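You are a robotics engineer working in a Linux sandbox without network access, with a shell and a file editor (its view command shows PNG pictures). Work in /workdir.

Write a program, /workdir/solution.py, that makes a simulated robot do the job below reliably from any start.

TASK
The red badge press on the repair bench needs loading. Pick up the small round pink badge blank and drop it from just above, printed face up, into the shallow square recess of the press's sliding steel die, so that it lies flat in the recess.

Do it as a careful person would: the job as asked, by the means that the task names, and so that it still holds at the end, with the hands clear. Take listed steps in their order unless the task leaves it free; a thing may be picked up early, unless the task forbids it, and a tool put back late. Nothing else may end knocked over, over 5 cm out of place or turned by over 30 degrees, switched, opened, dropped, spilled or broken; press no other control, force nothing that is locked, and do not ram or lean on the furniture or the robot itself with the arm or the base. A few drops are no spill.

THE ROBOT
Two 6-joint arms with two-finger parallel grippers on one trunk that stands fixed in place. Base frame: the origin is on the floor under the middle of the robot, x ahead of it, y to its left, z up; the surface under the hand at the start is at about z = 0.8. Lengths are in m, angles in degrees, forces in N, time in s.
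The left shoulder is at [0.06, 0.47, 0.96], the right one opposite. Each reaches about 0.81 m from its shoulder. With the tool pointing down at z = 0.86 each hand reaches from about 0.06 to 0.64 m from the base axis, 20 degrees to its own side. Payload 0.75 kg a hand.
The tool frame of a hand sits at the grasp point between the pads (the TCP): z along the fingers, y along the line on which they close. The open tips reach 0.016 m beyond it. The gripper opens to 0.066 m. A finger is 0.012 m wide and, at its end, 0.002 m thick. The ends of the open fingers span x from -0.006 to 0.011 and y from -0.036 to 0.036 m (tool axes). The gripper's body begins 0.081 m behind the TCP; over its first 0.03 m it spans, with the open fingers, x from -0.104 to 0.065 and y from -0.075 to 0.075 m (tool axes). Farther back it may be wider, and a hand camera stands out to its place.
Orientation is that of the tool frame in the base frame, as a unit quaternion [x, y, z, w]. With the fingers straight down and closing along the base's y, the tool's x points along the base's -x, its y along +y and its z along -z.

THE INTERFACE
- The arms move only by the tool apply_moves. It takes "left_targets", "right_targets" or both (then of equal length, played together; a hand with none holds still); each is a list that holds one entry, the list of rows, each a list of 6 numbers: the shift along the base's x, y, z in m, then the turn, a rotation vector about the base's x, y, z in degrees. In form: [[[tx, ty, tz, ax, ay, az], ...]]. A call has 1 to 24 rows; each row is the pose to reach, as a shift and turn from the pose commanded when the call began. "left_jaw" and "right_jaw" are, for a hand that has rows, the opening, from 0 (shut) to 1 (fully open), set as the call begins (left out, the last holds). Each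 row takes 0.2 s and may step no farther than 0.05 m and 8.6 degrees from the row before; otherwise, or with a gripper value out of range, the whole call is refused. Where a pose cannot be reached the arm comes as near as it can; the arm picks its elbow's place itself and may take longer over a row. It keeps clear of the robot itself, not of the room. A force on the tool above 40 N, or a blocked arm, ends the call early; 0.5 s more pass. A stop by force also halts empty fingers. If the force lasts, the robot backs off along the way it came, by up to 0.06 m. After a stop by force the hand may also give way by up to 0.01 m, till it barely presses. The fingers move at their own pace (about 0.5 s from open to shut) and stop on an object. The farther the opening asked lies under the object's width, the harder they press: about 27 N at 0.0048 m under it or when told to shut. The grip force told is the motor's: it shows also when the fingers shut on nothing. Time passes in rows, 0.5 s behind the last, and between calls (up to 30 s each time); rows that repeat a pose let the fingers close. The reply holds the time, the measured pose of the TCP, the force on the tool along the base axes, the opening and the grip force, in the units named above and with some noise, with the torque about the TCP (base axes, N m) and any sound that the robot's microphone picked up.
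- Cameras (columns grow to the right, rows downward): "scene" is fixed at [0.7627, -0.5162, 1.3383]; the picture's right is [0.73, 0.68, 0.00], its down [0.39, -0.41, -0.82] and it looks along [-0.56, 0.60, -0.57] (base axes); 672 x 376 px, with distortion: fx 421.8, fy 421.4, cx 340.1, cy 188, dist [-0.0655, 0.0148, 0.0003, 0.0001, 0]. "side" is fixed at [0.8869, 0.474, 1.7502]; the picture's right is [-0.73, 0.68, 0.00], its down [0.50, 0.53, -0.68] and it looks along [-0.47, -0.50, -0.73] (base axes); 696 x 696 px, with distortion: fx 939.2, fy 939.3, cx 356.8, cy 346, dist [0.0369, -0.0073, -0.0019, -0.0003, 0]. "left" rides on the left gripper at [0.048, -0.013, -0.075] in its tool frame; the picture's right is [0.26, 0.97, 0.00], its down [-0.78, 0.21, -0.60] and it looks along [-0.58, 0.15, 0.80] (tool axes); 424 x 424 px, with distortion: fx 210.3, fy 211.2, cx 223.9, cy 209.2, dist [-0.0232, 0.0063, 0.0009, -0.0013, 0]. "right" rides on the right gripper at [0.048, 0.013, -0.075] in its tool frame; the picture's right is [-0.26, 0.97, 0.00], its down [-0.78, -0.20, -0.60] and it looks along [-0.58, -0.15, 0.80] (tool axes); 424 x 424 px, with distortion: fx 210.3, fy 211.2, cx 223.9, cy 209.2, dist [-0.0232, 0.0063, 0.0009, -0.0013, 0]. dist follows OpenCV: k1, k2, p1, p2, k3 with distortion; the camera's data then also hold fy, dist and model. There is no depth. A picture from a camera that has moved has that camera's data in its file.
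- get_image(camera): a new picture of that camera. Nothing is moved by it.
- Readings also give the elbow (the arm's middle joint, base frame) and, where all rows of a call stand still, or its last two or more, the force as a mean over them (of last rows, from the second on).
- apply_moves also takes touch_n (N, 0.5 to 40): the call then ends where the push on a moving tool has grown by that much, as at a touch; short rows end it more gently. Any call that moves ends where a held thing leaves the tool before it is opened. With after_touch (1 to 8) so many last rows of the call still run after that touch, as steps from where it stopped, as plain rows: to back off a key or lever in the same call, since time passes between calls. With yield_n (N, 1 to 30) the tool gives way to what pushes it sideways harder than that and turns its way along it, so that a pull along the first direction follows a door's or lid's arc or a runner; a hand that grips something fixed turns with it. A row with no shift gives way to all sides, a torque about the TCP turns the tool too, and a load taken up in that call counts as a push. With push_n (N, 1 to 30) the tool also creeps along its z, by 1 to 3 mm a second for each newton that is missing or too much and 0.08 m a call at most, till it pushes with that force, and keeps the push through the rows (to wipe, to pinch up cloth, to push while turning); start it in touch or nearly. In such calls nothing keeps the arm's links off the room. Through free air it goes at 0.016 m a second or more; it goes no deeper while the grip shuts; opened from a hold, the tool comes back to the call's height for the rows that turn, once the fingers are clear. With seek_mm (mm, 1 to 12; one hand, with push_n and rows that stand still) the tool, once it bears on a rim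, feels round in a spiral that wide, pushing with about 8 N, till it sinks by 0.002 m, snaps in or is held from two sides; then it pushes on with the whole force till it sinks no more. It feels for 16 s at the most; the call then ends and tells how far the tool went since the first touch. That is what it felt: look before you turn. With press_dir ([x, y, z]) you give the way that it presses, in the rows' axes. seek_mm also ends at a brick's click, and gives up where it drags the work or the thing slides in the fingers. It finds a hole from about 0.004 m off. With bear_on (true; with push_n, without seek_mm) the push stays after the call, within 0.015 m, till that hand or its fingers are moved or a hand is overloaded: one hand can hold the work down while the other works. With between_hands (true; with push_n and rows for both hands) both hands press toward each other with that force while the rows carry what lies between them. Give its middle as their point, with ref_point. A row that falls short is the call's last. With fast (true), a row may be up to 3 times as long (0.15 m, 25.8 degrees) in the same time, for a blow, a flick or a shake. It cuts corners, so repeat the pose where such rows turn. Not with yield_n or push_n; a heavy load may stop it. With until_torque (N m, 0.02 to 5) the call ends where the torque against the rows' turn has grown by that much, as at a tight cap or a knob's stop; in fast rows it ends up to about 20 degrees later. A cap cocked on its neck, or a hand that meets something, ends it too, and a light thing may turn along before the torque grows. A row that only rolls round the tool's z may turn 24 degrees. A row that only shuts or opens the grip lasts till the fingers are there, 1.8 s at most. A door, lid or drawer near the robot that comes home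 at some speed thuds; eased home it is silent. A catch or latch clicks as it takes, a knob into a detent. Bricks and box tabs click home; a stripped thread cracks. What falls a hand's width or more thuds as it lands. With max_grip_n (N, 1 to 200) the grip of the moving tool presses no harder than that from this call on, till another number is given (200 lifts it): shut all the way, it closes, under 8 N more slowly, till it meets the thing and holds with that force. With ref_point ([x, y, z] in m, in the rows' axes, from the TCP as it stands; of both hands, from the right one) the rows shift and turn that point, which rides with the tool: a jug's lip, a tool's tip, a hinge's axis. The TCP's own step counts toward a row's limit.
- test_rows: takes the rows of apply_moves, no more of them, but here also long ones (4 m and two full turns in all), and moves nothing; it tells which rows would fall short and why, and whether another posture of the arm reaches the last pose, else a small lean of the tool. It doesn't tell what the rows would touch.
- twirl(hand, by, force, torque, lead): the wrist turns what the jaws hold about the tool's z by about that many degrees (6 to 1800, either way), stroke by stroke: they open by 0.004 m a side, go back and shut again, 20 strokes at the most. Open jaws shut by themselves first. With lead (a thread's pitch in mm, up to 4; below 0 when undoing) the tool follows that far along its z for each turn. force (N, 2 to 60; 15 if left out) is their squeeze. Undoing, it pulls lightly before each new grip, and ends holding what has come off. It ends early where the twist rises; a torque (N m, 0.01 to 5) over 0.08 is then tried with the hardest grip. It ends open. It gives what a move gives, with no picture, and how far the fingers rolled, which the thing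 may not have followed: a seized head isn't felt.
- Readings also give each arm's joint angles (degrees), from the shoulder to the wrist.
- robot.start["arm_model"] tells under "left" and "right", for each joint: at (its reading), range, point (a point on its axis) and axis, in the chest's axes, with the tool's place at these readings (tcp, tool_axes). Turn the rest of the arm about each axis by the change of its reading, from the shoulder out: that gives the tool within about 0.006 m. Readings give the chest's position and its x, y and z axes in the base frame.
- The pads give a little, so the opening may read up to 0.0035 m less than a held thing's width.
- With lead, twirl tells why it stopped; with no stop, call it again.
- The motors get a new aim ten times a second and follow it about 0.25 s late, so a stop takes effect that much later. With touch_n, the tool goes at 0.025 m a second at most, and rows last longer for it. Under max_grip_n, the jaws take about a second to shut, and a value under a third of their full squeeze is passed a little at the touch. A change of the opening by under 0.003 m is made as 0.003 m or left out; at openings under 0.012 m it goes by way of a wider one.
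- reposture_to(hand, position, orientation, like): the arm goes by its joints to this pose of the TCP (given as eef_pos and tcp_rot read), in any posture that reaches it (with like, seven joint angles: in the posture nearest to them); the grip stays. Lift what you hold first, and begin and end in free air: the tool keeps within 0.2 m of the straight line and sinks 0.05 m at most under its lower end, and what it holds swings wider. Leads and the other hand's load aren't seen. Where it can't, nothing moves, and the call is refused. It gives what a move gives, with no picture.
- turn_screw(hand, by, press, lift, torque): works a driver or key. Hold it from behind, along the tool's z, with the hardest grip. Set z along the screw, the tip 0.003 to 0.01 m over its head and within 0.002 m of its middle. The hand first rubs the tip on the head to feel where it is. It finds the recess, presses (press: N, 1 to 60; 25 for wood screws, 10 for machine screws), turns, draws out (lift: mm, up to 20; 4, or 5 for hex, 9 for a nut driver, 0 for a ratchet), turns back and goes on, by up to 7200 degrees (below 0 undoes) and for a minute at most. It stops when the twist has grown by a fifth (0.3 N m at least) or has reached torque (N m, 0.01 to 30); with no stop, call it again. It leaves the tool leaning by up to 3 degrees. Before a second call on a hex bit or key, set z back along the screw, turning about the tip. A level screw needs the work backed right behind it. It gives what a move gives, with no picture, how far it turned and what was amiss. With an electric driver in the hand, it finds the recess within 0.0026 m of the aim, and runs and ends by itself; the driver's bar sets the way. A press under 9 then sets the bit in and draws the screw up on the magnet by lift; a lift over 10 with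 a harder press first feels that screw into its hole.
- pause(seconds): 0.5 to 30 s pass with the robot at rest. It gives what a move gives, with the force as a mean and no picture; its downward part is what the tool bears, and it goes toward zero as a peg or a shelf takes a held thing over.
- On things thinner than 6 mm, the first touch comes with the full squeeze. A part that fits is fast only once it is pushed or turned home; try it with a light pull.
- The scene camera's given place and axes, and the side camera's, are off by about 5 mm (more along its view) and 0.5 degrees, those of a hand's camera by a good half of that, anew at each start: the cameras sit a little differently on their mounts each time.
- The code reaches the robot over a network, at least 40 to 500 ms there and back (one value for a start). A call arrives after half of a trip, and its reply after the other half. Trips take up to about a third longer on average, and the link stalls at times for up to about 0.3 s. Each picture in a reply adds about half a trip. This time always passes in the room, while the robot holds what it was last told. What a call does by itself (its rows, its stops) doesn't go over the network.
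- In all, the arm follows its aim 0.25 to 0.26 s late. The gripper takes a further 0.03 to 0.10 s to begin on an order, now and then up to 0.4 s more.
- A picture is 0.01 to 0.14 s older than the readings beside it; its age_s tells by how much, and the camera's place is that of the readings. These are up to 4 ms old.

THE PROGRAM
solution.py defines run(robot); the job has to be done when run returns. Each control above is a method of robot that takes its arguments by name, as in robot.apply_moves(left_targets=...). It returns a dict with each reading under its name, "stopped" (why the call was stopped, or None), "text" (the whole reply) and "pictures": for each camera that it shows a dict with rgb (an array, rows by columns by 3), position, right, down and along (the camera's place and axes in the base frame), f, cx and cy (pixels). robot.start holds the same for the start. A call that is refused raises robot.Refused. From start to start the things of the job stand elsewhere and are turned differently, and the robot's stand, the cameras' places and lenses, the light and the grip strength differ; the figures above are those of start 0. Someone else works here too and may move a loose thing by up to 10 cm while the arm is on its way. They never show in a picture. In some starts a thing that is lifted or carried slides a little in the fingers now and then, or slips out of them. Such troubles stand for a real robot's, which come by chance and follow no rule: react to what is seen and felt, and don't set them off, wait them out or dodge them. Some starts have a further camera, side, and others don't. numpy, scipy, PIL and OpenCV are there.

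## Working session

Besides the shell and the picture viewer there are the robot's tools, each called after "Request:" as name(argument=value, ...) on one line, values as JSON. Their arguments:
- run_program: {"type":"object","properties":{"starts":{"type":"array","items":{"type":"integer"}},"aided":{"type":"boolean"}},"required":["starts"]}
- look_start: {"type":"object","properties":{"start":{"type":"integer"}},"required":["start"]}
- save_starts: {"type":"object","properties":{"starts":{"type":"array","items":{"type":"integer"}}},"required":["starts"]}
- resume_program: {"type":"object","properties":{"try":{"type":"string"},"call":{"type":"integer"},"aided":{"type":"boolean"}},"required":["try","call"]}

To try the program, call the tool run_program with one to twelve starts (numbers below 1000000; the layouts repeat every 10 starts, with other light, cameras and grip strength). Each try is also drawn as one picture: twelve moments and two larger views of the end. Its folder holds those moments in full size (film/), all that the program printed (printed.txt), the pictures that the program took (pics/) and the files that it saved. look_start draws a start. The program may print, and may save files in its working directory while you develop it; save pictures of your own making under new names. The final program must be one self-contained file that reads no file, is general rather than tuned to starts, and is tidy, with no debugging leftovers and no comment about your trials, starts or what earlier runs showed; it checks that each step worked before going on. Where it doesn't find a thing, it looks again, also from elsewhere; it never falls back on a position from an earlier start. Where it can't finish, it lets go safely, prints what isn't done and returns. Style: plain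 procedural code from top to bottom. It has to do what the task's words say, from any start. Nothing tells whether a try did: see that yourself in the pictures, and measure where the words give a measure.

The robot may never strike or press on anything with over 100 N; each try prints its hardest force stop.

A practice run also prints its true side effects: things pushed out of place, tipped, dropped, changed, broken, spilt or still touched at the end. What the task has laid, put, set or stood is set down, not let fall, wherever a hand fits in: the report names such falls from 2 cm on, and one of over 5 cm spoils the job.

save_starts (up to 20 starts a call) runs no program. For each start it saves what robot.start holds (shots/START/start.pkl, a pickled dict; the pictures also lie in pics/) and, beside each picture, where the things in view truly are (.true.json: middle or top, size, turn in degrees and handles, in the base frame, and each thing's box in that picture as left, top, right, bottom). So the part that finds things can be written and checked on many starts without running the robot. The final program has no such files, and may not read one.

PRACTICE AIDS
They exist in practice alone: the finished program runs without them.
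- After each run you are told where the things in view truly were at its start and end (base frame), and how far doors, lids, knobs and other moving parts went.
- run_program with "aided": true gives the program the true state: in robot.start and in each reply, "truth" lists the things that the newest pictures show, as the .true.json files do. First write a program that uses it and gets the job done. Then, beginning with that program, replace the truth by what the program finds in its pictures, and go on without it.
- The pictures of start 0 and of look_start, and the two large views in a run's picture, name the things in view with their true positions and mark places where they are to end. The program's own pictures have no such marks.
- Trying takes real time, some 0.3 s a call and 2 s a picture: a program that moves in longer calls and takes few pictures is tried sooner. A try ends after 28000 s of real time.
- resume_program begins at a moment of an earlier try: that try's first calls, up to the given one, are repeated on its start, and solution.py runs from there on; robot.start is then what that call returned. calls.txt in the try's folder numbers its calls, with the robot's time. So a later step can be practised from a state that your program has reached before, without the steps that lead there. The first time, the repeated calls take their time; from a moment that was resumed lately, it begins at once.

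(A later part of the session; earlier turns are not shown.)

```bash
cd /workdir && cat src/a_head.py src/b_vision.py
```

```text
"""Drop the pink badge blank, printed face up, into the recess of the press's die.

The left hand loads the die.  A blank beyond its reach is first brought over by
the right hand.  The arms' readings are too coarse for the fit, so each grip and
the drop are steered by the hand's camera, which sees fingers, blank and die in
one picture.  Poses are 4 x 4 matrices in the base frame as that hand reads it.
"""
import cv2
import numpy as np
from scipy.ndimage import gaussian_filter1d
from scipy.spatial.transform import Rotation

BENCH_Z = 0.8
FIXED_CAMERAS = ("scene", "side")

# The blank.  Its frame is in the middle of the printed face, z out of that face.
BLANK_RADIUS = 0.0193
BLANK_THICKNESS = 0.004
RING_RADIUS = 0.01574
LEVEL_TILT = 10.0       # a level blank may seem to tilt by up to so many degrees, as the arms read coarsely

# The press.  Its frame is in the middle of the die's top, y toward the ram, z up.
DIE_HEIGHT = 0.04
DIE_HALF = 0.0334
RECESS_HALF = 0.0206
RECESS_DEPTH = 0.003
PLATE_Z = -0.0227
RAIL_Z = -0.0157
PRESS_BOXES = np.array([
    [[-0.075, -0.06, -DIE_HEIGHT], [0.075, 0.22, PLATE_Z]],             # base plate
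    [[-0.044, -0.05, PLATE_Z], [-0.036, 0.15, RAIL_Z]],                 # near rail
    [[0.036, -0.05, PLATE_Z], [0.044, 0.15, RAIL_Z]],                   # far rail
    [[-DIE_HALF, -DIE_HALF, PLATE_Z], [DIE_HALF, DIE_HALF, 0.0]],       # die
    [[-0.013, -0.066, PLATE_Z], [0.013, -DIE_HALF, -0.004]],            # its tab
    [[-0.009, -0.064, PLATE_Z], [0.009, -0.046, 0.024]],                # its knob
    [[-0.025, 0.09, 0.02], [0.025, 0.16, 0.15]],                        # ram
    [[-0.025, 0.155, PLATE_Z], [0.025, 0.215, 0.155]],                  # column
    *np.linspace([[-0.008, 0.17, 0.136], [0.008, 0.194, 0.164]],        # lever, in steps
                 [[-0.008, 0.038, 0.326], [0.008, 0.062, 0.354]], 10),
    [[-0.058, 0.035, 0.325], [0.058, 0.065, 0.355]]])                   # its handle

# The fingers, in the tool frame.  A tip is an edge along x.
TIP_Z = 0.016
TIP_NEAR_X = 0.0086
TIP_FAR_X = -0.0009
FULL_OPENING = 0.066

# The rest of the hand, as balls (x, y, z, radius) in the tool frame.
HAND_BALLS = np.vstack([
    np.linspace([-0.017, -0.058, -0.097, 0.02], [-0.017, 0.058, -0.097, 0.02], 9),    # the fingers' rail
    np.linspace([0.017, -0.058, -0.097, 0.02], [0.017, 0.058, -0.097, 0.02], 9),
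    np.linspace([-0.08, 0, -0.108, 0.03], [0.042, 0, -0.09, 0.03], 9),                # camera mounts
    np.linspace([0, 0, -0.115, 0.035], [0, 0, -0.2, 0.035], 6)])                      # wrist

# The arms.  Joint angles and the slack that friction gives them are in degrees.
MOVING_JOINTS = (0, 1, 3, 4, 5, 6)
JOINT_SLACK = np.array([0.17, 1.2, 0.3, 0.15, 0.2, 0.15])
FINE_SLACK = np.array([0.1, 0, 0.17, 0, 0.11, 0])
SHOULDER_SWAY = np.array([0, 0.3, 0, 0, 0, 0])
WRIST_BEHIND_TCP = 0.2
WRIST_REACH = 0.592
LINK_LENGTH = 0.303
FOREARM_RADIUS = 0.03

# The moves.  Empty hands travel above the die's knob and below the lever's handle.
CLEAR_Z = 0.88
TRAVEL_Z = 0.9
LANE_X = -0.105
ENTRY_X = -0.062
HOVER_HEIGHT = 0.04
CARRY_HEIGHT = 0.02
ENTRY_GAP = 0.011
DROP_GAP = 0.003
PICK_OPENING = 0.056

UP = np.array([0.0, 0.0, 1.0])


class Unfinished(Exception):
    """The job cannot go on; the message tells why."""


class Setback(Exception):
    """A step went wrong and may be tried anew; the message tells what happened."""


# ---------------------------------------------------------------- geometry

def frame(position=(0, 0, 0), axes=np.eye(3)):
    pose = np.eye(4)
    pose[:3, :3], pose[:3, 3] = axes, position
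    return pose


def turn(degrees):
    """Rotation matrix of a rotation vector in degrees."""
    return Rotation.from_rotvec(degrees, degrees=True).as_matrix()


def turn_between(start, end):
    """Rotation vector in degrees, base axes, that takes one pose's axes to the other's."""
    return Rotation.from_matrix(end[:3, :3] @ start[:3, :3].T).as_rotvec(degrees=True)


def from_frame(pose, points):
    return np.asarray(points) @ pose[:3, :3].T + pose[:3, 3]


def into_frame(pose, points):
    return (np.asarray(points) - pose[:3, 3]) @ pose[:3, :3]


def level_axes(normal):
    """The base's axes, tipped so that z lies along the normal."""
    return Rotation.align_vectors([normal], [UP])[0].as_matrix()


def squared_up(rows):
    """The rotation matrix whose columns are nearest to these three axes."""
    return Rotation.from_matrix(np.transpose(rows)).as_matrix()


def heading_of(pose):
    return np.degrees(np.arctan2(pose[1, 0], pose[0, 0]))


def upright(pose, pivot):
    """The pose, tipped about the pivot until its z is up."""
    back = level_axes(pose[:3, 2]).T
    return frame(pivot + back @ (pose[:3, 3] - pivot), back @ pose[:3, :3])


def at_height(pose, z):
    return frame([*pose[:2, 3], z], pose[:3, :3])


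def through(poses, stride, degrees):
    """Steps from the first pose through the others, none longer than the stride or the degrees."""
    steps = []
    for start, end in zip(poses, poses[1:]):
        shift, rotation = end[:3, 3] - start[:3, 3], turn_between(start, end)
        count = 1 + int(max(np.linalg.norm(shift) / stride, np.linalg.norm(rotation) / degrees))
        steps += [frame(start[:3, 3] + part * shift, turn(part * rotation) @ start[:3, :3])
                  for part in np.arange(1, count + 1) / count]
    return steps


def angle_between(a, b):
    return np.degrees(np.arctan2(np.linalg.norm(np.cross(a, b)), np.dot(a, b)))


def tilt_of(pose):
    return angle_between(pose[:3, 2], UP)


def tool_axes(heading, lean=0.0):
    """Fingers down, their tips leaning out toward the heading (degrees from x)."""
    return turn([0, 0, heading]) @ turn([0, -lean, 0]) @ np.diag([-1.0, 1.0, -1.0])


def circle(radius, count, z=0.0):
    angles = np.arange(count) * 2 * np.pi / count
    return np.c_[radius * np.cos(angles), radius * np.sin(angles), np.full(count, z)]


def lattice(xs, ys, zs):
    return np.stack(np.meshgrid(xs, ys, zs, indexing="ij"), -1).reshape(-1, 3)


# ---------------------------------------------------------------- pictures

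def make_view(picture):
    """A picture with its camera's pose and lens, its rosiness and what hides the scene in it."""
    rgb = picture["rgb"].astype(np.float32)
    logs = np.log(cv2.GaussianBlur(rgb, (0, 0), 0.8) + 4)
    return {
        "rgb": rgb,
        # About 0 for wood and steel, 0.3 for the blank and 0.8 for the press's paint.
        "rosy": (logs[..., 0] - 1.6 * logs[..., 1] + 0.6 * logs[..., 2]) * (logs[..., 0] > np.log(45)),
        "hidden": np.zeros(rgb.shape[:2], np.uint8),
        "pose": frame(picture["position"], squared_up([picture["right"], picture["down"], picture["along"]])),
        "lens": np.array([[picture["f"], 0, picture["cx"]],
                          [0, picture.get("fy", picture["f"]), picture["cy"]], [0, 0, 1]]),
        "dist": np.array(picture.get("dist", np.zeros(5)), float)}


def to_pixels(view, points):
    """Where points show in the picture; far off it if they are behind or beside the camera."""
    q = into_frame(view["pose"], points)
    depth = np.maximum(q[..., 2], 1e-3)
    x, y = np.clip(q[..., 0] / depth, -1.8, 1.8), np.clip(q[..., 1] / depth, -1.8, 1.8)
    k1, k2, p1, p2, k3 = view["dist"]
    r2 = x * x + y * y
    gain = 1 + r2 * (k1 + r2 * (k2 + r2 * k3))
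    bent = np.stack([x * gain + 2 * p1 * x * y + p2 * (r2 + 2 * x * x),
                     y * gain + p1 * (r2 + 2 * y * y) + 2 * p2 * x * y], -1)
    return bent * np.diag(view["lens"])[:2] + view["lens"][:2, 2]


def to_rays(view, pixels):
    flat = cv2.undistortPoints(np.asarray(pixels, float).reshape(-1, 1, 2), view["lens"], view["dist"])
    return np.c_[flat.reshape(-1, 2), np.ones(len(flat))] @ view["pose"][:3, :3].T


def to_plane(view, pixels, z):
    """Where the rays through these pixels meet the level plane at height z."""
    eye, rays = view["pose"][:3, 3], to_rays(view, pixels)
    return eye + rays * (z - eye[2]) / np.minimum(rays[:, 2:], -1e-3)


def values_at(image, pixels, outside):
    u, v = np.rint(pixels[..., 0]).astype(int), np.rint(pixels[..., 1]).astype(int)
    height, width = image.shape[:2]
    inside = (u >= 0) & (u < width) & (v >= 0) & (v < height)
    return np.where(inside, image[v * inside, u * inside], outside)


def hide(view, polygon):
    corners = [np.rint(polygon).astype(np.int32)]
    cv2.fillPoly(view["hidden"], corners, 1)
    cv2.polylines(view["hidden"], corners, True, 1, 7)


def find_edges(view, points, tangents, mixes, span, dark_line):
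    """Look for an edge within span pixels across each point of an outline.

    An edge is a rise in the point's mix of R, G and B toward the right of the
    tangent, or a dark line.  Gives the places found, the directions searched
    and each edge's strength, which is 0 where none was seen.
    """
    centres = to_pixels(view, points)
    along = to_pixels(view, points + 1e-4 * tangents) - centres
    along /= np.linalg.norm(along, axis=1, keepdims=True) + 1e-12
    across = np.c_[-along[:, 1], along[:, 0]]
    steps, beside = np.arange(-span - 3, span + 3.01, 0.25), np.arange(-2.0, 2.1)
    grid = (centres[:, None, None] + steps[:, None, None] * across[:, None, None]
            + beside[:, None] * along[:, None, None]).reshape(len(points), -1, 2)
    colours = cv2.remap(view["rgb"], grid.astype(np.float32), None, cv2.INTER_CUBIC)
    profile = np.einsum("nsbc,nc->ns", colours.reshape(len(points), -1, len(beside), 3), mixes) / len(beside)
    order = 2 if dark_line else 1
    response = gaussian_filter1d(profile, 3.6, axis=1, order=order, mode="nearest") * 4 ** order
    before, peak, after = response[:, :-2], response[:, 1:-1], response[:, 2:]
    is_peak = (peak >= before) & (peak > after) & (abs(steps[1:-1]) <= span)
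    strength = np.maximum(peak, 0) * is_peak
    best = np.arange(len(points)), np.argmax(strength * np.exp(-0.5 * (steps[1:-1] / span) ** 2), axis=1)
    bend = np.minimum(before[best] - 2 * peak[best] + after[best], -1e-9)
    offsets = steps[1:-1][best[1]] + 0.125 * np.clip((before[best] - after[best]) / bend, -1, 1)
    found = centres + offsets[:, None] * across
    return found, across, strength[best] * (values_at(view["hidden"], found, 1) == 0)


def fit_outline(view, outline, start, spread, spans, faintest, dark_line=False):
    """Move a thing from its start pose until its outline lies on the picture's edges.

    outline(eye) gives points, tangents and colour mixes in the thing's frame.
    spread is the doubt in the start: shifts in m, then turns in degrees.
    Gives the pose, and for each point whether it was in sight and by how many pixels it misses.
    """
    def posed(change):
        change = change * spread
        return start @ frame(change[:3], turn(change[3:]))

    change = np.zeros(6)
    for span in spans:
        pose = posed(change)
        points, tangents, mixes = outline(into_frame(pose, view["pose"][:3, 3]))
        found, across, strength = find_edges(view, from_frame(pose, points), tangents @ pose[:3, :3].T,
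                                             mixes, span, dark_line)
        seen = strength > faintest
        noise = max(0.3, span / 6)

        def misses(trial):
            return ((to_pixels(view, from_frame(posed(trial), points)) - found) * across).sum(1)

        slopes = np.array([misses(change + 0.01 * step) - misses(change) for step in np.eye(6)]).T / 0.01
        for widening in (3, 2, 1, 1, 1, 1):
            miss = misses(change)
            weights = seen / ((widening * noise) ** 2 + miss ** 2)
            change = change - np.linalg.solve(slopes.T * weights @ slopes + np.eye(6),
                                              slopes.T * weights @ miss + change)
    pose = posed(change)
    in_sight = values_at(view["hidden"], to_pixels(view, from_frame(pose, points)), 1) == 0
    return pose, in_sight, np.where(seen, abs(misses(change)), np.inf)


# ---------------------------------------------------------------- the fingers

def finger_edges(side, opening, rise):
    """Points on a finger's near outer edge and on its far inner edge, so far above the tip."""
    rise = np.asarray(rise, float)
    near = np.c_[TIP_NEAR_X + 0.208 * rise, side * (opening / 2 + 0.0026 + 0.407 * rise), TIP_Z - rise]
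    far = np.c_[TIP_FAR_X - 0.354 * rise, side * (opening / 2 + 0.095 * rise), TIP_Z - rise]
    return near, far


def finger_outline(opening):
    points, tangents = [], []
    for side in (-1, 1):
        near, far = finger_edges(side, opening, np.arange(0.003, 0.028, 0.002))
        tip = lattice(np.linspace(TIP_FAR_X, TIP_NEAR_X, 7)[2:5], side * opening / 2, TIP_Z)
        for edge in (near[::-1], tip[::-1], far):
            points.append(edge)
            tangents.append(np.tile(side * (edge[-1] - edge[0]), (len(edge), 1)))
    points = np.vstack(points)
    return points, np.vstack(tangents), np.tile([1.0, 0, 0], (len(points), 1))


def hide_fingers(view, tool, opening):
    for side in (-1, 1):
        near, far = (to_pixels(view, from_frame(tool, edge)) for edge in finger_edges(side, opening, [0, 0.03]))
        inner = to_pixels(view, from_frame(tool, [TIP_NEAR_X, side * opening / 2, TIP_Z]))
        hide(view, [near[0] + 20 * (near[1] - near[0]), near[0], inner, far[0], far[0] + 20 * (far[1] - far[0])])


# ---------------------------------------------------------------- the blank

def pink_pixels(view):
    return ((view["rosy"] > 0.14) & (view["rosy"] < 0.58) & (view["hidden"] == 0)).astype(np.uint8)


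def spot_blanks(view):
    """Pink patches that could be the blank, likeliest first, as (doubt, level pose of the face)."""
    pink = cv2.morphologyEx(pink_pixels(view), cv2.MORPH_OPEN, np.ones((3, 3)))
    pink = cv2.morphologyEx(pink, cv2.MORPH_CLOSE, np.ones((3, 3)))
    pink = cv2.morphologyEx(pink, cv2.MORPH_OPEN, cv2.getStructuringElement(cv2.MORPH_ELLIPSE, (7, 7)))
    eye, face_z = view["pose"][:3, 3], BENCH_Z + BLANK_THICKNESS
    spots = []
    for contour in cv2.findContours(pink, cv2.RETR_EXTERNAL, cv2.CHAIN_APPROX_NONE)[0]:
        rim = to_plane(view, contour, face_z)[:, :2].astype(np.float32) * 1000
        centre, radius = cv2.minEnclosingCircle(rim)
        fill = cv2.contourArea(rim) / (np.pi * radius ** 2 + 1e-9)
        centre, size = np.r_[np.array(centre) / 1000, face_z], radius / 1000 / BLANK_RADIUS
        if not (0.6 < size < 1.9 and fill > 0.3 and 0.15 < centre[0] < 0.8 and abs(centre[1]) < 0.6):
            continue
        inside = np.zeros_like(pink)
        cv2.drawContours(inside, [contour], 0, 1, -1)
        red, green, blue = np.median(view["rgb"][inside > 0], axis=0) + 4
        doubt = 1 - fill + abs(np.log(size)) + 3 * max(0, np.log(green / blue) - 0.15) + (green < 55)
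        if eye[2] - face_z < 0.17:
            centre = eye + (centre - eye) / size     # from close by, the size tells the distance
        spots.append((doubt, frame(centre)))
    return sorted(spots, key=lambda spot: spot[0])


def mirrored(view, blank):
    """The other pose in which a disc shows the same ellipse."""
    sight = view["pose"][:3, 3] - blank[:3, 3]
    return frame(blank[:3, 3], turn(180 * sight / np.linalg.norm(sight)) @ blank[:3, :3])


def spot_rings(view):
    """Poses, at any tilt, in which the blank's printed ring or its rim would enclose a pink patch."""
    red = view["rgb"][..., 0]
    unprinted = red > 0.9 * cv2.morphologyEx(red, cv2.MORPH_CLOSE, np.ones((5, 5)))
    _, labels, stats, _ = cv2.connectedComponentsWithStats(pink_pixels(view) * unprinted, connectivity=4)
    areas, poses = stats[:, cv2.CC_STAT_AREA], []
    for label in np.flatnonzero(areas > 120)[1:]:
        hull = cv2.convexHull(cv2.findNonZero((labels == label).astype(np.uint8)))
        if len(hull) < 10 or areas[label] < 0.5 * cv2.contourArea(hull):
            continue
        sight = level_axes(-to_rays(view, hull).mean(0))
        rays = to_rays(view, hull) @ sight
        centre, (short, long), angle = cv2.fitEllipse(np.float32(-rays[:, :2] / rays[:, 2:]))
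        if short > 0.25 * long:
            ray, slant = sight @ [*centre, -1] / long, np.degrees(np.arccos(short / long))
            poses += [frame(view["pose"][:3, 3] + width * ray, sight @ turn([0, 0, angle]) @ turn([0, tilt, 0]))
                      for width in (1.9 * RING_RADIUS, 2 * BLANK_RADIUS) for tilt in (-slant, slant)]
    return poses


def ring_outline(eye):
    points = circle(RING_RADIUS, 40)
    return points, np.cross(UP, points), np.tile([0.6, 0.3, 0.1], (len(points), 1))


def fit_blank(view, pose):
    """The blank's pose from its printed ring in a hand's picture, or None if it isn't near the pose given."""
    spread = np.array([0.006, 0.006, 0.008, 10, 10, 0])
    depth = max(into_frame(view["pose"], pose[:3, 3])[2], 0.05)
    spans = np.linspace(np.clip(0.003 * view["lens"][0, 0] / depth, 2, 6), 1.5, 6)
    for _ in range(2):
        pose, in_sight, misses = fit_outline(view, ring_outline, pose, spread, spans, 1.0, dark_line=True)
        if np.mean(misses < 0.35) < max(0.55, 0.88 * in_sight.mean()):
            return None
    face, margin = (to_pixels(view, from_frame(pose, circle(RING_RADIUS + step, len(in_sight))[in_sight]))
                    for step in (-0.0022, 0.0015))
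    red, green, blue = (np.median(values_at(view["rgb"][..., channel], face, 0)) + 4 for channel in range(3))
    alike = abs(values_at(view["rosy"], margin, 0) - values_at(view["rosy"], face, 0)) < 0.12
    pink = 1.15 < red / green < 1.9 and green / blue < 1.3 and alike.mean() > 0.6
    slant = angle_between(pose[:3, 2], view["pose"][:3, 3] - pose[:3, 3])
    if not pink or depth > 0.35 or slant > 75 or tilt_of(pose) > 72:
        return None
    return frame(pose[:3, 3], level_axes(pose[:3, 2]))


def fit_blanks(view, starts):
    return [pose for pose in (fit_blank(view, start) for start in starts) if pose is not None]


def rim_contrast(view, blank):
    """How much the colour changes across the rim in this pose.  It tells a pose from its mirrored one."""
    rims = [to_pixels(view, from_frame(blank, circle(BLANK_RADIUS + step, 60))) for step in (-0.0008, 0.0007)]
    inner, outer = np.log(cv2.remap(view["rgb"], np.float32(rims), None, cv2.INTER_LINEAR) + 4)
    in_sight = values_at(view["hidden"], rims[1], 1) == 0
    return np.sqrt(np.linalg.norm(inner - outer, axis=1))[in_sight].sum() / max(1, in_sight.sum())


def see_blank(view, expected=None):
    """The blank's pose in a hand's picture: where it is expected, or else anywhere; or None."""
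    poses = [] if expected is None else fit_blanks(view, [expected])
    poses = poses or fit_blanks(view, spot_rings(view))
    poses = poses or fit_blanks(view, [frame(spot[:3, 3] + shift) for _, spot in spot_blanks(view)[:3]
                                       for shift in (np.zeros(3), *circle(0.004, 6))])
    poses += fit_blanks(view, [mirrored(view, pose) for pose in poses])
    return max(poses, key=lambda pose: rim_contrast(view, pose) + 0.06 * (tilt_of(pose) < LEVEL_TILT), default=None)


def hide_blank(view, blank):
    rims = np.vstack([circle(BLANK_RADIUS, 24), circle(BLANK_RADIUS, 24, -BLANK_THICKNESS)])
    hide(view, cv2.convexHull(to_pixels(view, from_frame(blank, rims)).astype(np.float32))[:, 0])


# ---------------------------------------------------------------- the press

def spot_press(views, middle, half_range, step, headings):
    """The level pose that best puts red on the base plate and none on the die or round the plate."""
    long, short = np.linspace(-0.05, 0.2, 12), np.linspace(-0.06, 0.06, 6)
    plate = np.vstack([lattice([-0.066, -0.054, 0.066], long, PLATE_Z),
                       lattice([-0.02, 0, 0.02], [0.05, 0.07, 0.09], PLATE_Z)])
    die = lattice(np.linspace(-0.028, 0.028, 4), np.linspace(-0.028, 0.028, 4), 0)
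    bench = np.vstack([lattice([-0.088, 0.088], long, -0.032), lattice(short, [-0.072, -0.085], -0.032)])
    points = np.vstack([plate, die, bench])
    weights = np.concatenate([np.full(len(part), share / len(part))
                              for part, share in ((plate, 0.5), (die, -0.25), (bench, -0.25))])
    shifts = np.arange(-half_range, half_range + 1e-9, step)
    places = lattice(middle[0] + shifts, middle[1] + shifts, BENCH_Z + DIE_HEIGHT)
    scores = np.zeros((len(headings), len(places)))
    for view in views:
        redness = np.clip((view["rosy"] - 0.16) / 0.1, -1, 1) * (view["rosy"] != 0) * (view["hidden"] == 0)
        for row, heading in enumerate(headings):
            pixels = to_pixels(view, places[:, None] + points @ turn([0, 0, heading]).T)
            scores[row] += values_at(redness, pixels, 0) @ weights
    row, column = np.unravel_index(np.argmax(scores), scores.shape)
    return frame(places[column], turn([0, 0, headings[row]])), scores[row, column] / len(views)


def press_outline(eye):
    """The press's straight edges as seen from the eye; the die's own edges come first."""
    green, steel, grey = [0, 1, 0], [1, -1, 0], [0.3, 0.5, 0.2]
    dark = [0, -1, 0]
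    edges = [  # axis, side, place, top, foot, rounding, from, to, points, colour mix that rises outward
        (0, -1, -RECESS_HALF, 0, 0, 0, -0.017, 0.017, 12, grey),
        (1, -1, -RECESS_HALF, 0, 0, 0, -0.018, 0.016, 14, grey),
        (1, 1, RECESS_HALF, 0, 0, 0, -0.018, 0.016, 14, grey),
        (1, 1, DIE_HALF, 0, PLATE_Z, 0.0016, -0.027, 0.02, 12, steel),
        (1, -1, -DIE_HALF, 0, PLATE_Z, 0.0016, -0.028, -0.016, 4, dark),
        (0, 1, DIE_HALF, 0, PLATE_Z, 0.0016, -0.025, 0.025, 8, steel),
        (0, -1, -0.0437, RAIL_Z, RAIL_Z, 0, -0.045, 0.13, 24, dark),
        (0, 1, -0.0364, RAIL_Z, RAIL_Z, 0, -0.045, 0.13, 24, dark),
        (0, 1, 0.0437, RAIL_Z, RAIL_Z, 0, 0.05, 0.1, 6, dark),
        (0, -1, -0.075, PLATE_Z, -DIE_HEIGHT, 0.006, -0.05, 0.14, 24, green),
        (0, 1, 0.075, PLATE_Z, -DIE_HEIGHT, 0.006, -0.05, 0.08, 16, green),
        (1, -1, -0.0599, PLATE_Z, -DIE_HEIGHT, 0.006, -0.066, -0.025, 7, green)]
    points, tangents, mixes = [], [], []
    for axis, side, place, top, foot, rounding, first, last, count, mix in edges:
        z = top - rounding if side * eye[axis] < side * place else foot + rounding
        sight = np.array([side * (eye[axis] - place) + rounding, eye[2] - z])
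        sight /= np.linalg.norm(sight)
        edge = np.zeros((count, 3))
        edge[:, axis] = place + side * rounding * (sight[1] - 1)
        edge[:, 1 - axis] = np.linspace(first, last, count)
        edge[:, 2] = z - rounding * sight[0]
        points.append(edge)
        tangents.append(np.tile(np.cross(UP, side * np.eye(3)[axis]), (count, 1)))
        mixes.append(np.tile(mix, (count, 1)))
    return np.vstack(points), np.vstack(tangents), np.vstack(mixes).astype(float)


def fit_press(view, start, spans):
    """The share of the press's edges that fit, in the direction with fewer, and the pose that they give."""
    spread = np.array([0.005, 0.005, 0.005, 3, 3, 3])
    pose, in_sight, misses = fit_outline(view, press_outline, start, spread, spans, 1.5)
    directions = abs(press_outline(UP)[1][:, :2]).T > 0.5
    return min(np.sum(misses[these] < 0.7) / max(12, in_sight[these].sum()) for these in directions), pose


def see_press(view, expected):
    """The press's pose in a hand's picture: where it is expected, or else the best fit round there; or None."""
    fits = [fit_press(view, expected, (8, 5, 3, 2, 2))]
    if fits[0][0] < 0.85:
        rough = spot_press([view], expected[:3, 3], 0.039, 0.003, heading_of(expected) + np.arange(-12, 13, 3))[0]
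        fits += [fit_press(view, start @ frame(axes=turn(tilt)), (14, 10, 7, 5, 3, 2, 2))
                 for start in (fits[0][1], rough) for tilt in (np.zeros(3), *circle(4.0, 4))]
    share, pose = max(fits, key=lambda fit: fit[0])
    dev('    share', share, len(fits))  # dev
    return pose if share > 0.5 else None
```

```bash
cd /workdir && cat src/c_arms.py src/d_job.py; cat src/z_dev.py
```

```text
# ---------------------------------------------------------------- the arms

def forward(hand, angles):
    """The tool's pose at these joint angles, and its shift and turn for a degree of each joint."""
    model, chain, axes, points = hand["model"], hand["chest"], [], []
    for joint, angle in zip(MOVING_JOINTS, angles):
        axis, point = np.array(model["axis"][joint]), np.array(model["point"][joint])
        axes.append(chain[:3, :3] @ axis)
        points.append(from_frame(chain, point))
        rotation = turn(axis * (angle - model["at"][joint]))
        chain = chain @ frame(point - rotation @ point, rotation)
    tool = chain @ frame(model["tcp"], squared_up(model["tool_axes"]))
    return tool, np.vstack([np.radians(np.cross(axes, tool[:3, 3] - points)).T, np.transpose(axes)])


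def inverse(hand, pose, angles):
    """The joint angles for a tool pose, found from angles near them."""
    for _ in range(40):
        tool, jacobian = forward(hand, angles)
        change = np.linalg.solve(jacobian, np.r_[pose[:3, 3] - tool[:3, 3], turn_between(tool, pose)])
        if abs(change).max() < 1e-3:
            return angles
        angles = angles + change * min(1, 10 / abs(change).max())
    raise Setback(f"a pose is beyond the {hand['name']} arm's reach")


def take_readings(hand, reply):
    name = hand["name"]
    hand["pose"] = frame(reply[name + "_eef_pos"], Rotation.from_quat(reply[name + "_tcp_rot"]).as_matrix())
    hand["angles"] = inverse(hand, hand["pose"], np.take(reply[name + "_joint angles"], MOVING_JOINTS))
    hand["opening"] = reply[name + "_gripper_width"]


def place_camera(hand, view):
    """Correct where the camera sits on the hand, by the fingers' outline, if it fits better than any before."""
    tool, _, misses = fit_outline(view, lambda eye: finger_outline(hand["opening"]), hand["pose"],
                                  np.array([0.004, 0.004, 0.004, 0, 0, 0]), (16, 12, 8, 5, 3, 2, 2), 8)
    if np.mean(misses < 0.7) >= hand["mount_fit"]:
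        hand["mount"], hand["mount_fit"] = np.linalg.inv(tool) @ view["pose"], np.mean(misses < 0.7)
        view["pose"] = hand["pose"] @ hand["mount"]


def make_hand(start, name):
    model = start["arm_model"][name]
    hand = {"name": name, "model": model, "sag": np.zeros(6), "slack": JOINT_SLACK, "held": None, "lean": 0,
            "mount_fit": 0.65, "chest": frame(start["chest position"], squared_up(start["chest axes"]))}
    hand["shoulder"] = from_frame(hand["chest"], model["point"][1])
    take_readings(hand, start)
    hand["aim"] = hand["pose"]
    hand["mount"] = np.linalg.inv(hand["pose"]) @ make_view(start["pictures"][name])["pose"]
    return hand


def hand_view(hand, picture, at_fingers):
    view = make_view(picture)
    view["pose"] = hand["pose"] @ hand["mount"]
    if at_fingers:
        place_camera(hand, view)
    hide_fingers(view, hand["pose"], hand["opening"])
    dev_view(hand, view)  # dev
    return view


def look(robot, hand, at_fingers=False):
    return hand_view(hand, robot.get_image(camera=hand["name"])["pictures"][hand["name"]], at_fingers)


def send(robot, hand, aims, opening=None):
    """Give the arm these aims one after the other, and the fingers an opening."""
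    poses = through([hand["aim"], *aims], 0.04, 7.0)
    for first in range(0, len(poses), 24):
        origin, batch = hand["aim"], poses[first:first + 24]
        rows = [np.r_[pose[:3, 3] - origin[:3, 3], turn_between(origin, pose)].tolist() for pose in batch]
        orders = {hand["name"] + "_targets": [rows]}
        if opening is not None and first == 0:
            orders[hand["name"] + "_jaw"] = min(1.0, opening / FULL_OPENING)
        reply = robot.apply_moves(**orders)
        hand["aim"] = batch[-1]
        take_readings(hand, reply)
        if reply["stopped"]:
            hand["aim"] = forward(hand, hand["angles"] + hand["sag"])[0]
            raise Setback(f"the {hand['name']} arm stopped: {reply['stopped']}")


def follow(robot, hand, path, opening=None, touching=False):
    """Take the joints along a path, each aimed ahead by its slack, and learn from what it misses."""
    drives = np.clip(np.diff([hand["angles"], *path], axis=0) / 0.04, -1, 1)
    aims = list(path + hand["sag"] + hand["slack"] * drives)
    aims += [aims[-1], aims[-1], path[-1] + hand["sag"]]
    send(robot, hand, [forward(hand, aim)[0] for aim in aims], opening)
    miss = np.clip(path[-1] - hand["angles"], -1.7, 1.7)
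    dev('follow', hand['name'], len(path), 'at', hand['pose'][:3, 3] * 1e3, 'miss', (forward(hand, path[-1])[0] - hand['pose'])[:3, 3] * 1e3, 'q', miss, 'drv', drives[-1], 'sag', hand['sag'], 'slk', hand['slack'])  # dev
    if not touching:
        hand["sag"] = hand["sag"] + 0.65 * miss
        hand["slack"] = np.clip(hand["slack"] + 0.35 * miss * drives[-1], 0.5 * JOINT_SLACK, 1.8 * JOINT_SLACK)


def travel(robot, hand, waypoints, stride=0.02, opening=None, touching=False):
    corners = [hand["pose"]]
    for pose in waypoints:
        if not np.allclose(pose, corners[-1], atol=1e-6) or len(waypoints) == 1:
            corners.append(pose)
    path = [hand["angles"]]
    for pose in through(corners, stride, 4.0):
        path.append(inverse(hand, pose, path[-1]))
    follow(robot, hand, np.array(path[1:]), opening, touching)


def steer(robot, hand, goal):
    """Move toward a goal near by; where that will do, without the shoulder, which sticks the most."""
    shift = goal[:3, 3] - hand["pose"][:3, 3]
    levers = forward(hand, hand["angles"])[1][:3]
    joints = [0, 2, 4] if abs(shift[2]) > 0.001 else [0, 4]     # waist, elbow and wrist pitch
    change = np.zeros(6)
    change[joints] = np.linalg.solve(levers[:len(joints), joints], shift[:len(joints)])
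    askew = turn_between(forward(hand, hand["angles"] + change)[0], goal)
    if np.linalg.norm(shift) > 0.015 or np.linalg.norm(askew[:2]) > 2.5:
        travel(robot, hand, [goal], stride=0.008)
        return
    change *= abs(change) * np.linalg.norm(levers, axis=0) > 0.0002
    middle = hand["angles"] + hand["sag"] + 0.7 * change
    ahead = middle + FINE_SLACK * np.sign(change)
    # The shoulder's aim sways within its slack, so that the robot takes each aim as a new one.
    aims = [ahead + SHOULDER_SWAY, ahead - SHOULDER_SWAY, ahead + SHOULDER_SWAY, middle, middle]
    send(robot, hand, [forward(hand, aim)[0] for aim in aims])
    hand["sag"] = middle - hand["angles"]


def rise(robot, hand, z):
    if hand["pose"][2, 3] < z - 0.005:
        travel(robot, hand, [at_height(hand["pose"], z)], stride=0.006)


def set_fingers(robot, hand, opening):
    send(robot, hand, [hand["aim"]] * 4, opening)


def within_reach(hand, pose):
    return np.linalg.norm(from_frame(pose, [0, 0, -WRIST_BEHIND_TCP]) - hand["shoulder"]) < WRIST_REACH


def forearm_balls(hand, pose):
    wrist = from_frame(pose, [0, 0, -WRIST_BEHIND_TCP])
    span = wrist - hand["shoulder"]
    upward = np.cross(span, np.cross(UP, span))
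    bulge = np.sqrt(max(0.0, LINK_LENGTH ** 2 - span @ span / 4))
    elbow = wrist - span / 2 + bulge * upward / np.linalg.norm(upward)
    return np.linspace([*wrist, FOREARM_RADIUS], [*elbow, FOREARM_RADIUS], 20)


def clearances(hand, poses, opening, press, floor_z=BENCH_Z):
    """How near the hand and forearm come, in each pose, to parts of the press that stand above floor_z."""
    points = []
    for side in (-1, 1):
        near, far = finger_edges(side, opening, 0.096 * np.linspace(0, 1, 14) ** 1.5)
        points += [near, far, np.c_[far[:, 0], near[:, 1:]], np.c_[near[:, 0], far[:, 1:]]]
    parts = np.vstack([np.pad(np.vstack(points), ((0, 0), (0, 1))), HAND_BALLS])
    boxes = PRESS_BOXES[press[2, 3] + PRESS_BOXES[:, 1, 2] > floor_z]
    nearest = []
    for pose in poses:
        balls = np.vstack([np.c_[from_frame(pose, parts[:, :3]), parts[:, 3]], forearm_balls(hand, pose)])
        local = into_frame(press, balls[:, :3])[:, None]
        distances = np.linalg.norm(local - np.clip(local, boxes[:, 0], boxes[:, 1]), axis=2)
        nearest.append((distances - balls[:, 3:]).min())
    return np.array(nearest)
# ---------------------------------------------------------------- getting about

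def beside_press(press, x, y, z):
    """The tool pointing down at a place given from the die, at height z."""
    return at_height(press @ frame([x, y, 0], tool_axes(0)), z)


def rest_pose(hand, press):
    if hand["name"] == "left":
        return beside_press(press, -0.2, 0.12, TRAVEL_Z + 0.02)
    return frame(hand["shoulder"] + [0.2, 0.15, 0], tool_axes(20))


def plan_route(hand, press, goal):
    """A way up, across and down to a pose that is short and keeps well clear of the press."""
    up, over = (at_height(pose, max(pose[2, 3], CLEAR_Z)) for pose in (hand["pose"], goal))
    gate = beside_press(press, -0.2, -0.04, TRAVEL_Z)
    routes = [[up, over], [up, gate, over]]
    for sidestep in lattice(0, [0, -0.08, 0.06, 0.12], [0, 0.05]):
        aside = frame(sidestep) @ up
        backed = frame([gate[0, 3], aside[1, 3], max(aside[2, 3], TRAVEL_Z)], up[:3, :3])
        if within_reach(hand, aside):
            routes += [[up, aside, backed, over], [up, aside, backed, gate, over]]
    costs = [np.sum(1 + 50 * np.exp(-clearances(hand, through(route, 0.012, 8.0), FULL_OPENING, press) / 0.01))
             for route in routes]
    return [*routes[np.argmin(costs)], goal]


def go_to(robot, hand, press, goal, opening=None):
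    route = plan_route(hand, press, goal)
    dev('go_to', len(route), 'room', clearances(hand, through([hand['pose'], *route], 0.01, 8.0), hand['opening'], press).min() * 1e3)  # dev
    travel(robot, hand, route, opening=opening)


def rest(robot, hand, press):
    if np.linalg.norm((rest_pose(hand, press) - hand["pose"])[:3, 3]) > 0.03:
        go_to(robot, hand, press, rest_pose(hand, press))


# ---------------------------------------------------------------- finding things

def fixed_views(robot):
    return [make_view(robot.get_image(camera=camera)["pictures"][camera])
            for camera in FIXED_CAMERAS if camera in robot.start["pictures"]]


def all_views(robot, left, right):
    return fixed_views(robot) + [look(robot, left), look(robot, right)]


def place_press(views):
    """The press's rough pose from several pictures together."""
    rough, _ = spot_press(views, (0.45, 0.1), 0.3, 0.015, np.arange(-30, 31, 15))
    rough, score = spot_press(views, rough[:3, 3], 0.024, 0.004, heading_of(rough) + np.arange(-12, 13, 4))
    dev('rough press', rough[:3, 3] * 1e3, heading_of(rough), score)  # dev
    if score < 0.35:
        raise Setback("the press is not in plain sight")
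    return rough


def find_press(robot, left, right, views):
    """The press's upright pose.  The left hand, which may be close to the lever, waits for a rough one."""
    for attempt in range(4):
        try:
            if attempt:
                lookout = right["shoulder"] + [0.15 + 0.05 * attempt, 0.25, 0.02]
                travel(robot, right, [frame(lookout, tool_axes(80, 25))])
                views = all_views(robot, left, right)
            rough = place_press(views)
            rest(robot, right, rough)
            rest(robot, left, rough)
            rough = place_press(views + [look(robot, left)])
            go_to(robot, left, rough, beside_press(rough, -0.06 - 0.01 * attempt, -0.025, TRAVEL_Z), FULL_OPENING)
            press = see_press(look(robot, left), rough)
            if press is None:
                raise Setback("the die is not where the press was seen")
            dev('press', press[:3, 3] * 1e3, turn_between(np.eye(4), press))  # dev
            return upright(press, left["pose"][:3, 3])      # its tilt is the error of the hand's reading
        except Setback as setback:
            print(f"Looking again: {setback}.")
    raise Unfinished("the press's die was not found")


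def find_blank(robot, left, right, press, last_hand, tried):
    """The blank's pose: from the hand last used, from the fixed cameras, or from the hands at other places."""
    rise(robot, last_hand, CLEAR_Z)
    if last_hand["opening"] < PICK_OPENING - 0.015:
        set_fingers(robot, last_hand, PICK_OPENING)
    blank = see_blank(look(robot, last_hand))
    if blank is not None:
        return blank

    rest(robot, last_hand, press)
    spots = [spot for view in fixed_views(robot) for spot in spot_blanks(view) if not tried_at(spot[1], tried)]
    spots = spots * (not NO_FIXED)  # dev
    doubt, blank = min(spots, key=lambda spot: spot[0], default=(np.inf, None))
    dev('spots', [(round(d, 2), (p[:3, 3] * 1e3).round()) for d, p in spots[:3]])  # dev
    if doubt < 0.45:
        return blank

    for hand, x, y, z in ((left, -0.14, 0.0, 0.9), (left, -0.08, -0.08, 0.9), (left, -0.03, 0.0, CLEAR_Z),
                          (right, -0.14, -0.2, 0.94), (right, -0.12, -0.32, 0.94), (right, 0.02, -0.3, 0.94),
                          (right, 0.0, -0.19, 0.92)):
        rest(robot, right if hand is left else left, press)
        go_to(robot, hand, press, beside_press(press, x, y, z), FULL_OPENING)
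        blank = see_blank(look(robot, hand))
        if blank is not None:
            return blank
    raise Unfinished("no blank was found with its printed face up")


def tried_at(blank, tried):
    """The headings of the grips that failed at this place."""
    return [heading for place, heading in tried if np.linalg.norm((place - blank)[:2, 3]) < 0.012]


def see_die(view, press, blank):
    hide_blank(view, blank)
    die = see_press(view, press)
    if die is None:
        raise Setback("the die was lost from sight")
    return die


# ---------------------------------------------------------------- picking up

def bearing(hand, place):
    outward = place - hand["shoulder"]
    return np.degrees(np.arctan2(outward[1], outward[0]))


def grip_pose(blank, heading, lean, height):
    """The tool astride the blank, with the fingertips so high above its underside.  A steep tilt isn't followed."""
    tilt = turn_between(frame(), frame(axes=level_axes(blank[:3, 2]))) * min(1, LEVEL_TILT / (tilt_of(blank) + 1e-9))
    axes = tool_axes(heading, lean)
    behind = turn([0, 0, heading]) @ [0.0047 * np.exp(-lean / 20), 0, 0]
    corner = UP * (height - BLANK_THICKNESS) - behind
    return frame(blank[:3, 3], turn(tilt)) @ frame(corner - axes @ [TIP_NEAR_X, 0, TIP_Z], axes)


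def choose_grip(left, right, press, blank, tried):
    """The hand, heading and lean that reach the blank and keep clear of the press; the left if it can.

    A blank that doesn't lie on the bench is taken across its slope.
    """
    propped = tilt_of(blank) > LEVEL_TILT or blank[2, 3] > BENCH_Z + 0.02
    slope = propped * blank[:3, 2] / max(0.09, np.linalg.norm(blank[:2, 2]))
    options = []
    for hand, most_lean, handicap in ((left, 15, 0), (right, 45, 30)):
        outward = bearing(hand, blank[:3, 3])
        for heading in outward + np.arange(-90, 91, 10):
            for lean in range(0, most_lean + 1, 3):
                low, high = (grip_pose(blank, heading, lean, height) for height in (0, HOVER_HEIGHT))
                high = at_height(high, max(high[2, 3], TRAVEL_Z))
                if within_reach(hand, high):
                    room = clearances(hand, [low, high], PICK_OPENING, press, blank[2, 3] + 0.003).min()
                    cost = (handicap + lean + 0.05 * abs(heading - outward / 2) + 6000 * max(0, 0.015 - room)
                            + 130 * abs(slope @ tool_axes(heading)[:, 1])
                            + 15 * sum(abs(heading - failed) < 25 for failed in tried_at(blank, tried)))
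                    if room > 0.002:
                        options.append((cost, hand, heading, lean))
                        break
    if not options:
        raise Unfinished("no hand can get at the blank")
    dev('grip', *[o['name'] if isinstance(o, dict) else o for o in min(options, key=lambda option: option[0])], into_frame(press, blank[:3, 3]) * 1e3, np.degrees(blank[:2, 2]))  # dev
    return min(options, key=lambda option: option[0])[1:]


def pick_up(robot, hand, press, blank, heading, lean):
    """Come down astride the blank, guided by the hand's camera, take it by its rim and lift it."""
    go_to(robot, hand, press, grip_pose(blank, heading, lean, HOVER_HEIGHT), PICK_OPENING)
    planned = blank
    for height, across, upright_miss in ((HOVER_HEIGHT, 0.004, 0.015), (0.009, 0.0015, 0.004)):
        for trial in range(10):
            if trial or height < HOVER_HEIGHT:
                steer(robot, hand, grip_pose(blank, heading, lean, height))
            before, blank = blank, see_blank(look(robot, hand, at_fingers=trial == 0), blank)
            if blank is None or np.linalg.norm((blank - planned)[:2, 3]) > 0.03:
                raise Setback("the blank is not where it was seen")
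            if tilt_of(blank) > tilt_of(planned) + 1.5 * LEVEL_TILT:
                raise Setback("the blank lies more steeply than it seemed")
            miss = (grip_pose(blank, heading, lean, height) - hand["pose"])[:3, 3]
            dev('  blank', blank[:3, 3] * 1e3, np.degrees(blank[:2, 2]), 'miss', miss * 1e3, turn_between(hand['pose'], grip_pose(blank, heading, lean, height)))  # dev
            still = np.linalg.norm((blank - before)[:3, 3]) < 0.003
            if still and np.linalg.norm(miss[:2]) < across and abs(miss[2]) < upright_miss:
                break
        else:
            raise Setback("the fingers did not come into line with the blank")

    for depth in (0.002, 0.004, 0.007):
        travel(robot, hand, [grip_pose(blank, heading, lean, -depth)], stride=0.004, touching=True)
        blank = see_blank(look(robot, hand), blank)
        if blank is None:
            raise Setback("the blank is not between the fingers")
        miss = (grip_pose(blank, heading, lean, 0) - hand["pose"])[:3, 3]
        dev('  down', miss * 1e3, turn_between(hand['pose'], grip_pose(blank, heading, lean, 0)))  # dev
        if np.linalg.norm(miss[:2]) > 0.004:
            raise Setback("the fingers came down askew")
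        if miss[2] > -0.0008:
            break
    if miss[2] < -0.003:
        raise Setback("something keeps the fingers from getting down beside the blank")

    set_fingers(robot, hand, 0.0)
    if abs(hand["opening"] - 2 * BLANK_RADIUS) > 0.005:
        raise Setback("the fingers missed the blank")
    hand["held"], hand["lean"] = np.linalg.inv(hand["pose"]) @ blank, lean
    rise(robot, hand, hand["pose"][2, 3] + CARRY_HEIGHT)


def check_held(hand, view):
    """The pose of the blank in the hand, measured anew, as it may slide in the fingers or slip out."""
    blank = see_blank(view, hand["pose"] @ hand["held"]) if hand["opening"] > 0.03 else None
    if blank is None:
        hand["held"] = None
        raise Setback("the blank is no longer in the hand")
    hand["held"] = np.linalg.inv(hand["pose"]) @ blank
    dev('  held', hand['held'][:3, 3] * 1e3, np.degrees(hand['held'][:2, 2]), 'w', hand['opening'])  # dev
    return blank


# ---------------------------------------------------------------- carrying

def askew(hand):
    """Whether the blank is tilted so far in the fingers that it has to be set down and taken anew."""
    return angle_between(tool_axes(0, hand["lean"]) @ hand["held"][:3, 2], UP) > 6


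def carrying_axes(hand):
    """The tool's axes at heading 0: those that hold the blank level, unless it is askew."""
    axes = tool_axes(0, hand["lean"])
    return axes if askew(hand) else level_axes(axes @ hand["held"][:3, 2]).T @ axes


def underside(hand):
    """How far below the middle of the carried blank's face the lowest thing is: its own rim or a fingertip."""
    points = np.vstack([from_frame(hand["held"], circle(BLANK_RADIUS, 24, -BLANK_THICKNESS)),
                        lattice([TIP_FAR_X, TIP_NEAR_X], [-BLANK_RADIUS, BLANK_RADIUS], TIP_Z)])
    return np.max((hand["held"][:3, 3] - points) @ carrying_axes(hand)[2])


def holding_at(hand, place, heading):
    """The tool pose, at this heading, that puts the held blank on a place."""
    axes = turn([0, 0, heading]) @ carrying_axes(hand)
    return place @ frame(UP * underside(hand) - axes @ hand["held"][:3, 3], axes)


def carry(robot, hand, press, place, heading):
    """Carry the blank low along the press's front, to above a place given from the die."""
    start = into_frame(press, check_held(hand, look(robot, hand))[:3, 3])
    facing = heading_of(np.linalg.inv(press) @ hand["pose"] @ frame(axes=tool_axes(0)))
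    corners = [(start[0], start[1], facing), (min(start[0], LANE_X), start[1], facing),
               (min(place[0], LANE_X), place[1], heading), (place[0], place[1], heading)]
    low_boxes = PRESS_BOXES[PRESS_BOXES[:, 1, 2] < 0.03]
    waypoints = []
    for step in through([frame([x, y, 0], turn([0, 0, angle])) for x, y, angle in corners], 0.01, 3.5):
        x, y = step[:2, 3]
        beneath = (abs(np.clip([x, y], low_boxes[:, 0, :2], low_boxes[:, 1, :2]) - [x, y]) < [0.04, 0.036]).all(1)
        z = np.max(low_boxes[beneath, 1, 2] + ENTRY_GAP, initial=CARRY_HEIGHT - DIE_HEIGHT)
        waypoints.append(holding_at(hand, press @ frame([x, y, z]), heading_of(step)))
    travel(robot, hand, waypoints, stride=0.012)


def set_down(robot, hand, left, right, press):
    """Set the held blank down on the bench before the press, where both hands reach it."""
    places = lattice(np.linspace(-0.11, -0.05, 7), np.linspace(-0.2, -0.11, 10), 0)
    place = min(places, key=lambda p: max(np.linalg.norm(from_frame(press, p) - h["shoulder"]) for h in (left, right)))
    heading = bearing(hand, from_frame(press, place)) - heading_of(press)
    carry(robot, hand, press, place, heading)
    check_held(hand, look(robot, hand))
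    for depth in (0.005, 0.01, 0.015):
        goal = holding_at(hand, at_height(press @ frame(place), BENCH_Z - depth), heading)
        travel(robot, hand, [goal], stride=0.004, touching=True)
        if hand["pose"][2, 3] > goal[2, 3] + 0.003:
            break
    set_fingers(robot, hand, PICK_OPENING)
    hand["held"] = None


# ---------------------------------------------------------------- loading the die

def drop_into_recess(robot, hand, press):
    """Bring the blank in from the press's front, centre it just above the recess and let it go."""
    carry(robot, hand, press, (ENTRY_X, 0), 0)
    die = press
    for trial in range(40):
        view = look(robot, hand)
        blank = check_held(hand, view)
        if askew(hand):
            raise Setback("the blank has tilted in the fingers")
        die = see_die(view, die, blank)
        x, y, gap = into_frame(die, from_frame(blank, -underside(hand) * UP))
        x, y, gap = np.array([x, y, gap]) - aim_offset()  # dev
        tilt, off_centre = angle_between(blank[:3, 2], die[:3, 2]), max(abs(x), abs(y))
        dev('  over die', np.array([x, y, gap]) * 1e3, 'tilt', tilt, 'die', die[:3, 3] * 1e3, turn_between(np.eye(4), die))  # dev
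        if off_centre < 0.00035 + 0.00001 * trial and abs(gap - DROP_GAP) < 0.0015 and tilt < 3.5 or AIM_OFFSETS and off_centre < 0.001 and abs(gap - DROP_GAP) < 0.003:  # dev
            set_fingers(robot, hand, 2 * BLANK_RADIUS + 0.008); hand["held"] = None; dev('RELEASED', aim_offset() * 1e3); AIM_OFFSETS[:1] = []; return  # dev
        if off_centre < 0.00035 + 0.00001 * trial and abs(gap - DROP_GAP) < 0.0015 and tilt < 3.5:
            set_fingers(robot, hand, 2 * BLANK_RADIUS + 0.008)
            hand["held"] = None
            return
        if off_centre < 0.008:
            place = [0, 0, DROP_GAP]
        elif gap < ENTRY_GAP - 0.005:
            place = [x, y, ENTRY_GAP]
        else:
            place = [0, 0, ENTRY_GAP]
        place = place + aim_offset()  # dev
        steer(robot, hand, holding_at(hand, die @ frame(place), 0))
    raise Setback("the blank did not come into line with the recess")


def place_on_die(robot, hand, press, blank):
    """The pose, given from the die, of a blank that is on it: both are seen in one picture from above."""
    lookout = beside_press(press, -0.01, 0, CLEAR_Z)
    if np.linalg.norm((hand["pose"] - lookout)[:3, 3]) > 0.02 or np.linalg.norm(turn_between(hand["pose"], lookout)) > 20:
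        go_to(robot, hand, press, lookout, PICK_OPENING)
    view = look(robot, hand)
    blank = see_blank(view, blank)
    if blank is None:
        raise Setback("the blank is not on the die")
    return np.linalg.inv(see_die(view, press, blank)) @ blank


def lies_in_recess(placed):
    x, y, z = from_frame(placed, -BLANK_THICKNESS * UP)
    dev('  lies', np.array([x, y, z]) * 1e3, np.degrees(placed[:2, 2]))  # dev
    return max(abs(x), abs(y)) < 0.002 and z < 0.001 - RECESS_DEPTH and tilt_of(placed) < 2.2


def load_press(robot, left, right, press):
    """Take whichever step the blank's whereabouts call for, until it lies in the recess."""
    hand, tried, setbacks = left, [], 0
    for _ in range(24):
        try:
            if hand["held"] is not None and (hand is right or askew(hand)):
                set_down(robot, hand, left, right, press)
            elif hand["held"] is not None:
                drop_into_recess(robot, hand, press)
            else:
                blank = find_blank(robot, left, right, press, hand, tried)
                if np.linalg.norm((blank - press)[:2, 3]) < 0.02:
                    rest(robot, right, press)
                    hand = left
                    placed = place_on_die(robot, left, press, blank)
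                    if lies_in_recess(placed):
                        return
                    blank = press @ placed
                hand, heading, lean = choose_grip(left, right, press, blank, tried)
                rest(robot, right if hand is left else left, press)
                tried.append((blank, heading))
                pick_up(robot, hand, press, blank, heading, lean)
                tried.pop()
        except Setback as setback:
            print(f"Trying again: {setback}.")
            setbacks += 1
            if setbacks > 7:
                break
    raise Unfinished("too many steps went wrong")


def withdraw(robot, hand, left, right, press):
    """Set down what the hand still holds and take it clear of the press."""
    for _ in range(3):
        try:
            if hand["held"] is not None:
                set_down(robot, hand, left, right, press)
            rest(robot, hand, press)
            return
        except (Setback, robot.Refused) as setback:
            print(f"Withdrawing again: {setback}.")
    print(f"Not done: the {hand['name']} hand is not clear of the work.")


def run(robot):
    left, right = make_hand(robot.start, "left"), make_hand(robot.start, "right")
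    pictures = robot.start["pictures"]
    views = [make_view(pictures[camera]) for camera in FIXED_CAMERAS if camera in pictures]
    views += [hand_view(hand, pictures[hand["name"]], at_fingers=True) for hand in (left, right)]
    for attempt in range(3):
        press, trouble = None, None
        try:
            press = find_press(robot, left, right, all_views(robot, left, right) if attempt else views)
            load_press(robot, left, right, press)
        except (Unfinished, Setback, robot.Refused) as reason:
            trouble = reason
            dev('TROUBLE', reason)  # dev
        if press is not None:
            withdraw(robot, right, left, right, press)
            withdraw(robot, left, left, right, press)
        if trouble is None:
            print("The blank lies flat in the die's recess, printed face up.")
            return
    print(f"Not done: the blank is not in the die's recess, as {trouble}.")


# ================================================================ development only
import pickle as _pickle, traceback as _tb
_LOG, _VIEWS = [], []


def dev(*parts):
    with np.printoptions(precision=2, suppress=True, linewidth=250):
        text = ' '.join('%.4g' % p if isinstance(p, float) else str(p) for p in parts)
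    _LOG.append(text)


def dev_view(hand, view):
    _VIEWS.append(dict(name=hand['name'], rgb=view['rgb'].astype(np.uint8), pose=view['pose'].copy(), lens=view['lens'], dist=view['dist'],
                       tool=hand['pose'].copy(), opening=hand['opening'], truth=_Proxy.truth, call=_Proxy.calls))
    dev('VIEW', len(_VIEWS) - 1, hand['name'], 'call', _Proxy.calls, [t.get('centre') for t in _Proxy.truth or [] if t['name'] == 'badge blank'] or '')


class _Proxy:
    truth, calls = None, 0

    def __init__(self, robot):
        self.robot, self.start, self.Refused = robot, robot.start, robot.Refused

    def __getattr__(self, name):
        def call(**kw):
            reply = getattr(self.robot, name)(**kw)
            _Proxy.calls += 1
            _Proxy.truth = reply.get('truth')
            if name == 'apply_moves':
                h = 'left' if 'left_targets' in kw else 'right'
                extra = [l for l in reply['text'].split('\n') if 'sound' in l.lower() or 'heard' in l.lower()]
                dev('   call', _Proxy.calls, 't', float(reply['time']), 'F', reply[h + '_force'], 'w', reply[h + '_gripper_width'], reply[h + '_grip_force'], reply['stopped'] or '', extra or '')
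            return reply
        return call


_run, _print = run, print


def print(*parts):
    _print(*parts)
    dev('PRINT', *parts)


def run(robot):
    try:
        _run(_Proxy(robot))
    except Exception:
        _print(_tb.format_exc())
        dev(_tb.format_exc())
    finally:
        open('dev.txt', 'w').write('\n'.join(_LOG) + '\n')
        _pickle.dump(_VIEWS, open('views.pkl', 'wb'))
AIM_OFFSETS = []
NO_FIXED = False


def aim_offset():
    return np.array(AIM_OFFSETS[0] if AIM_OFFSETS else np.zeros(3))
```

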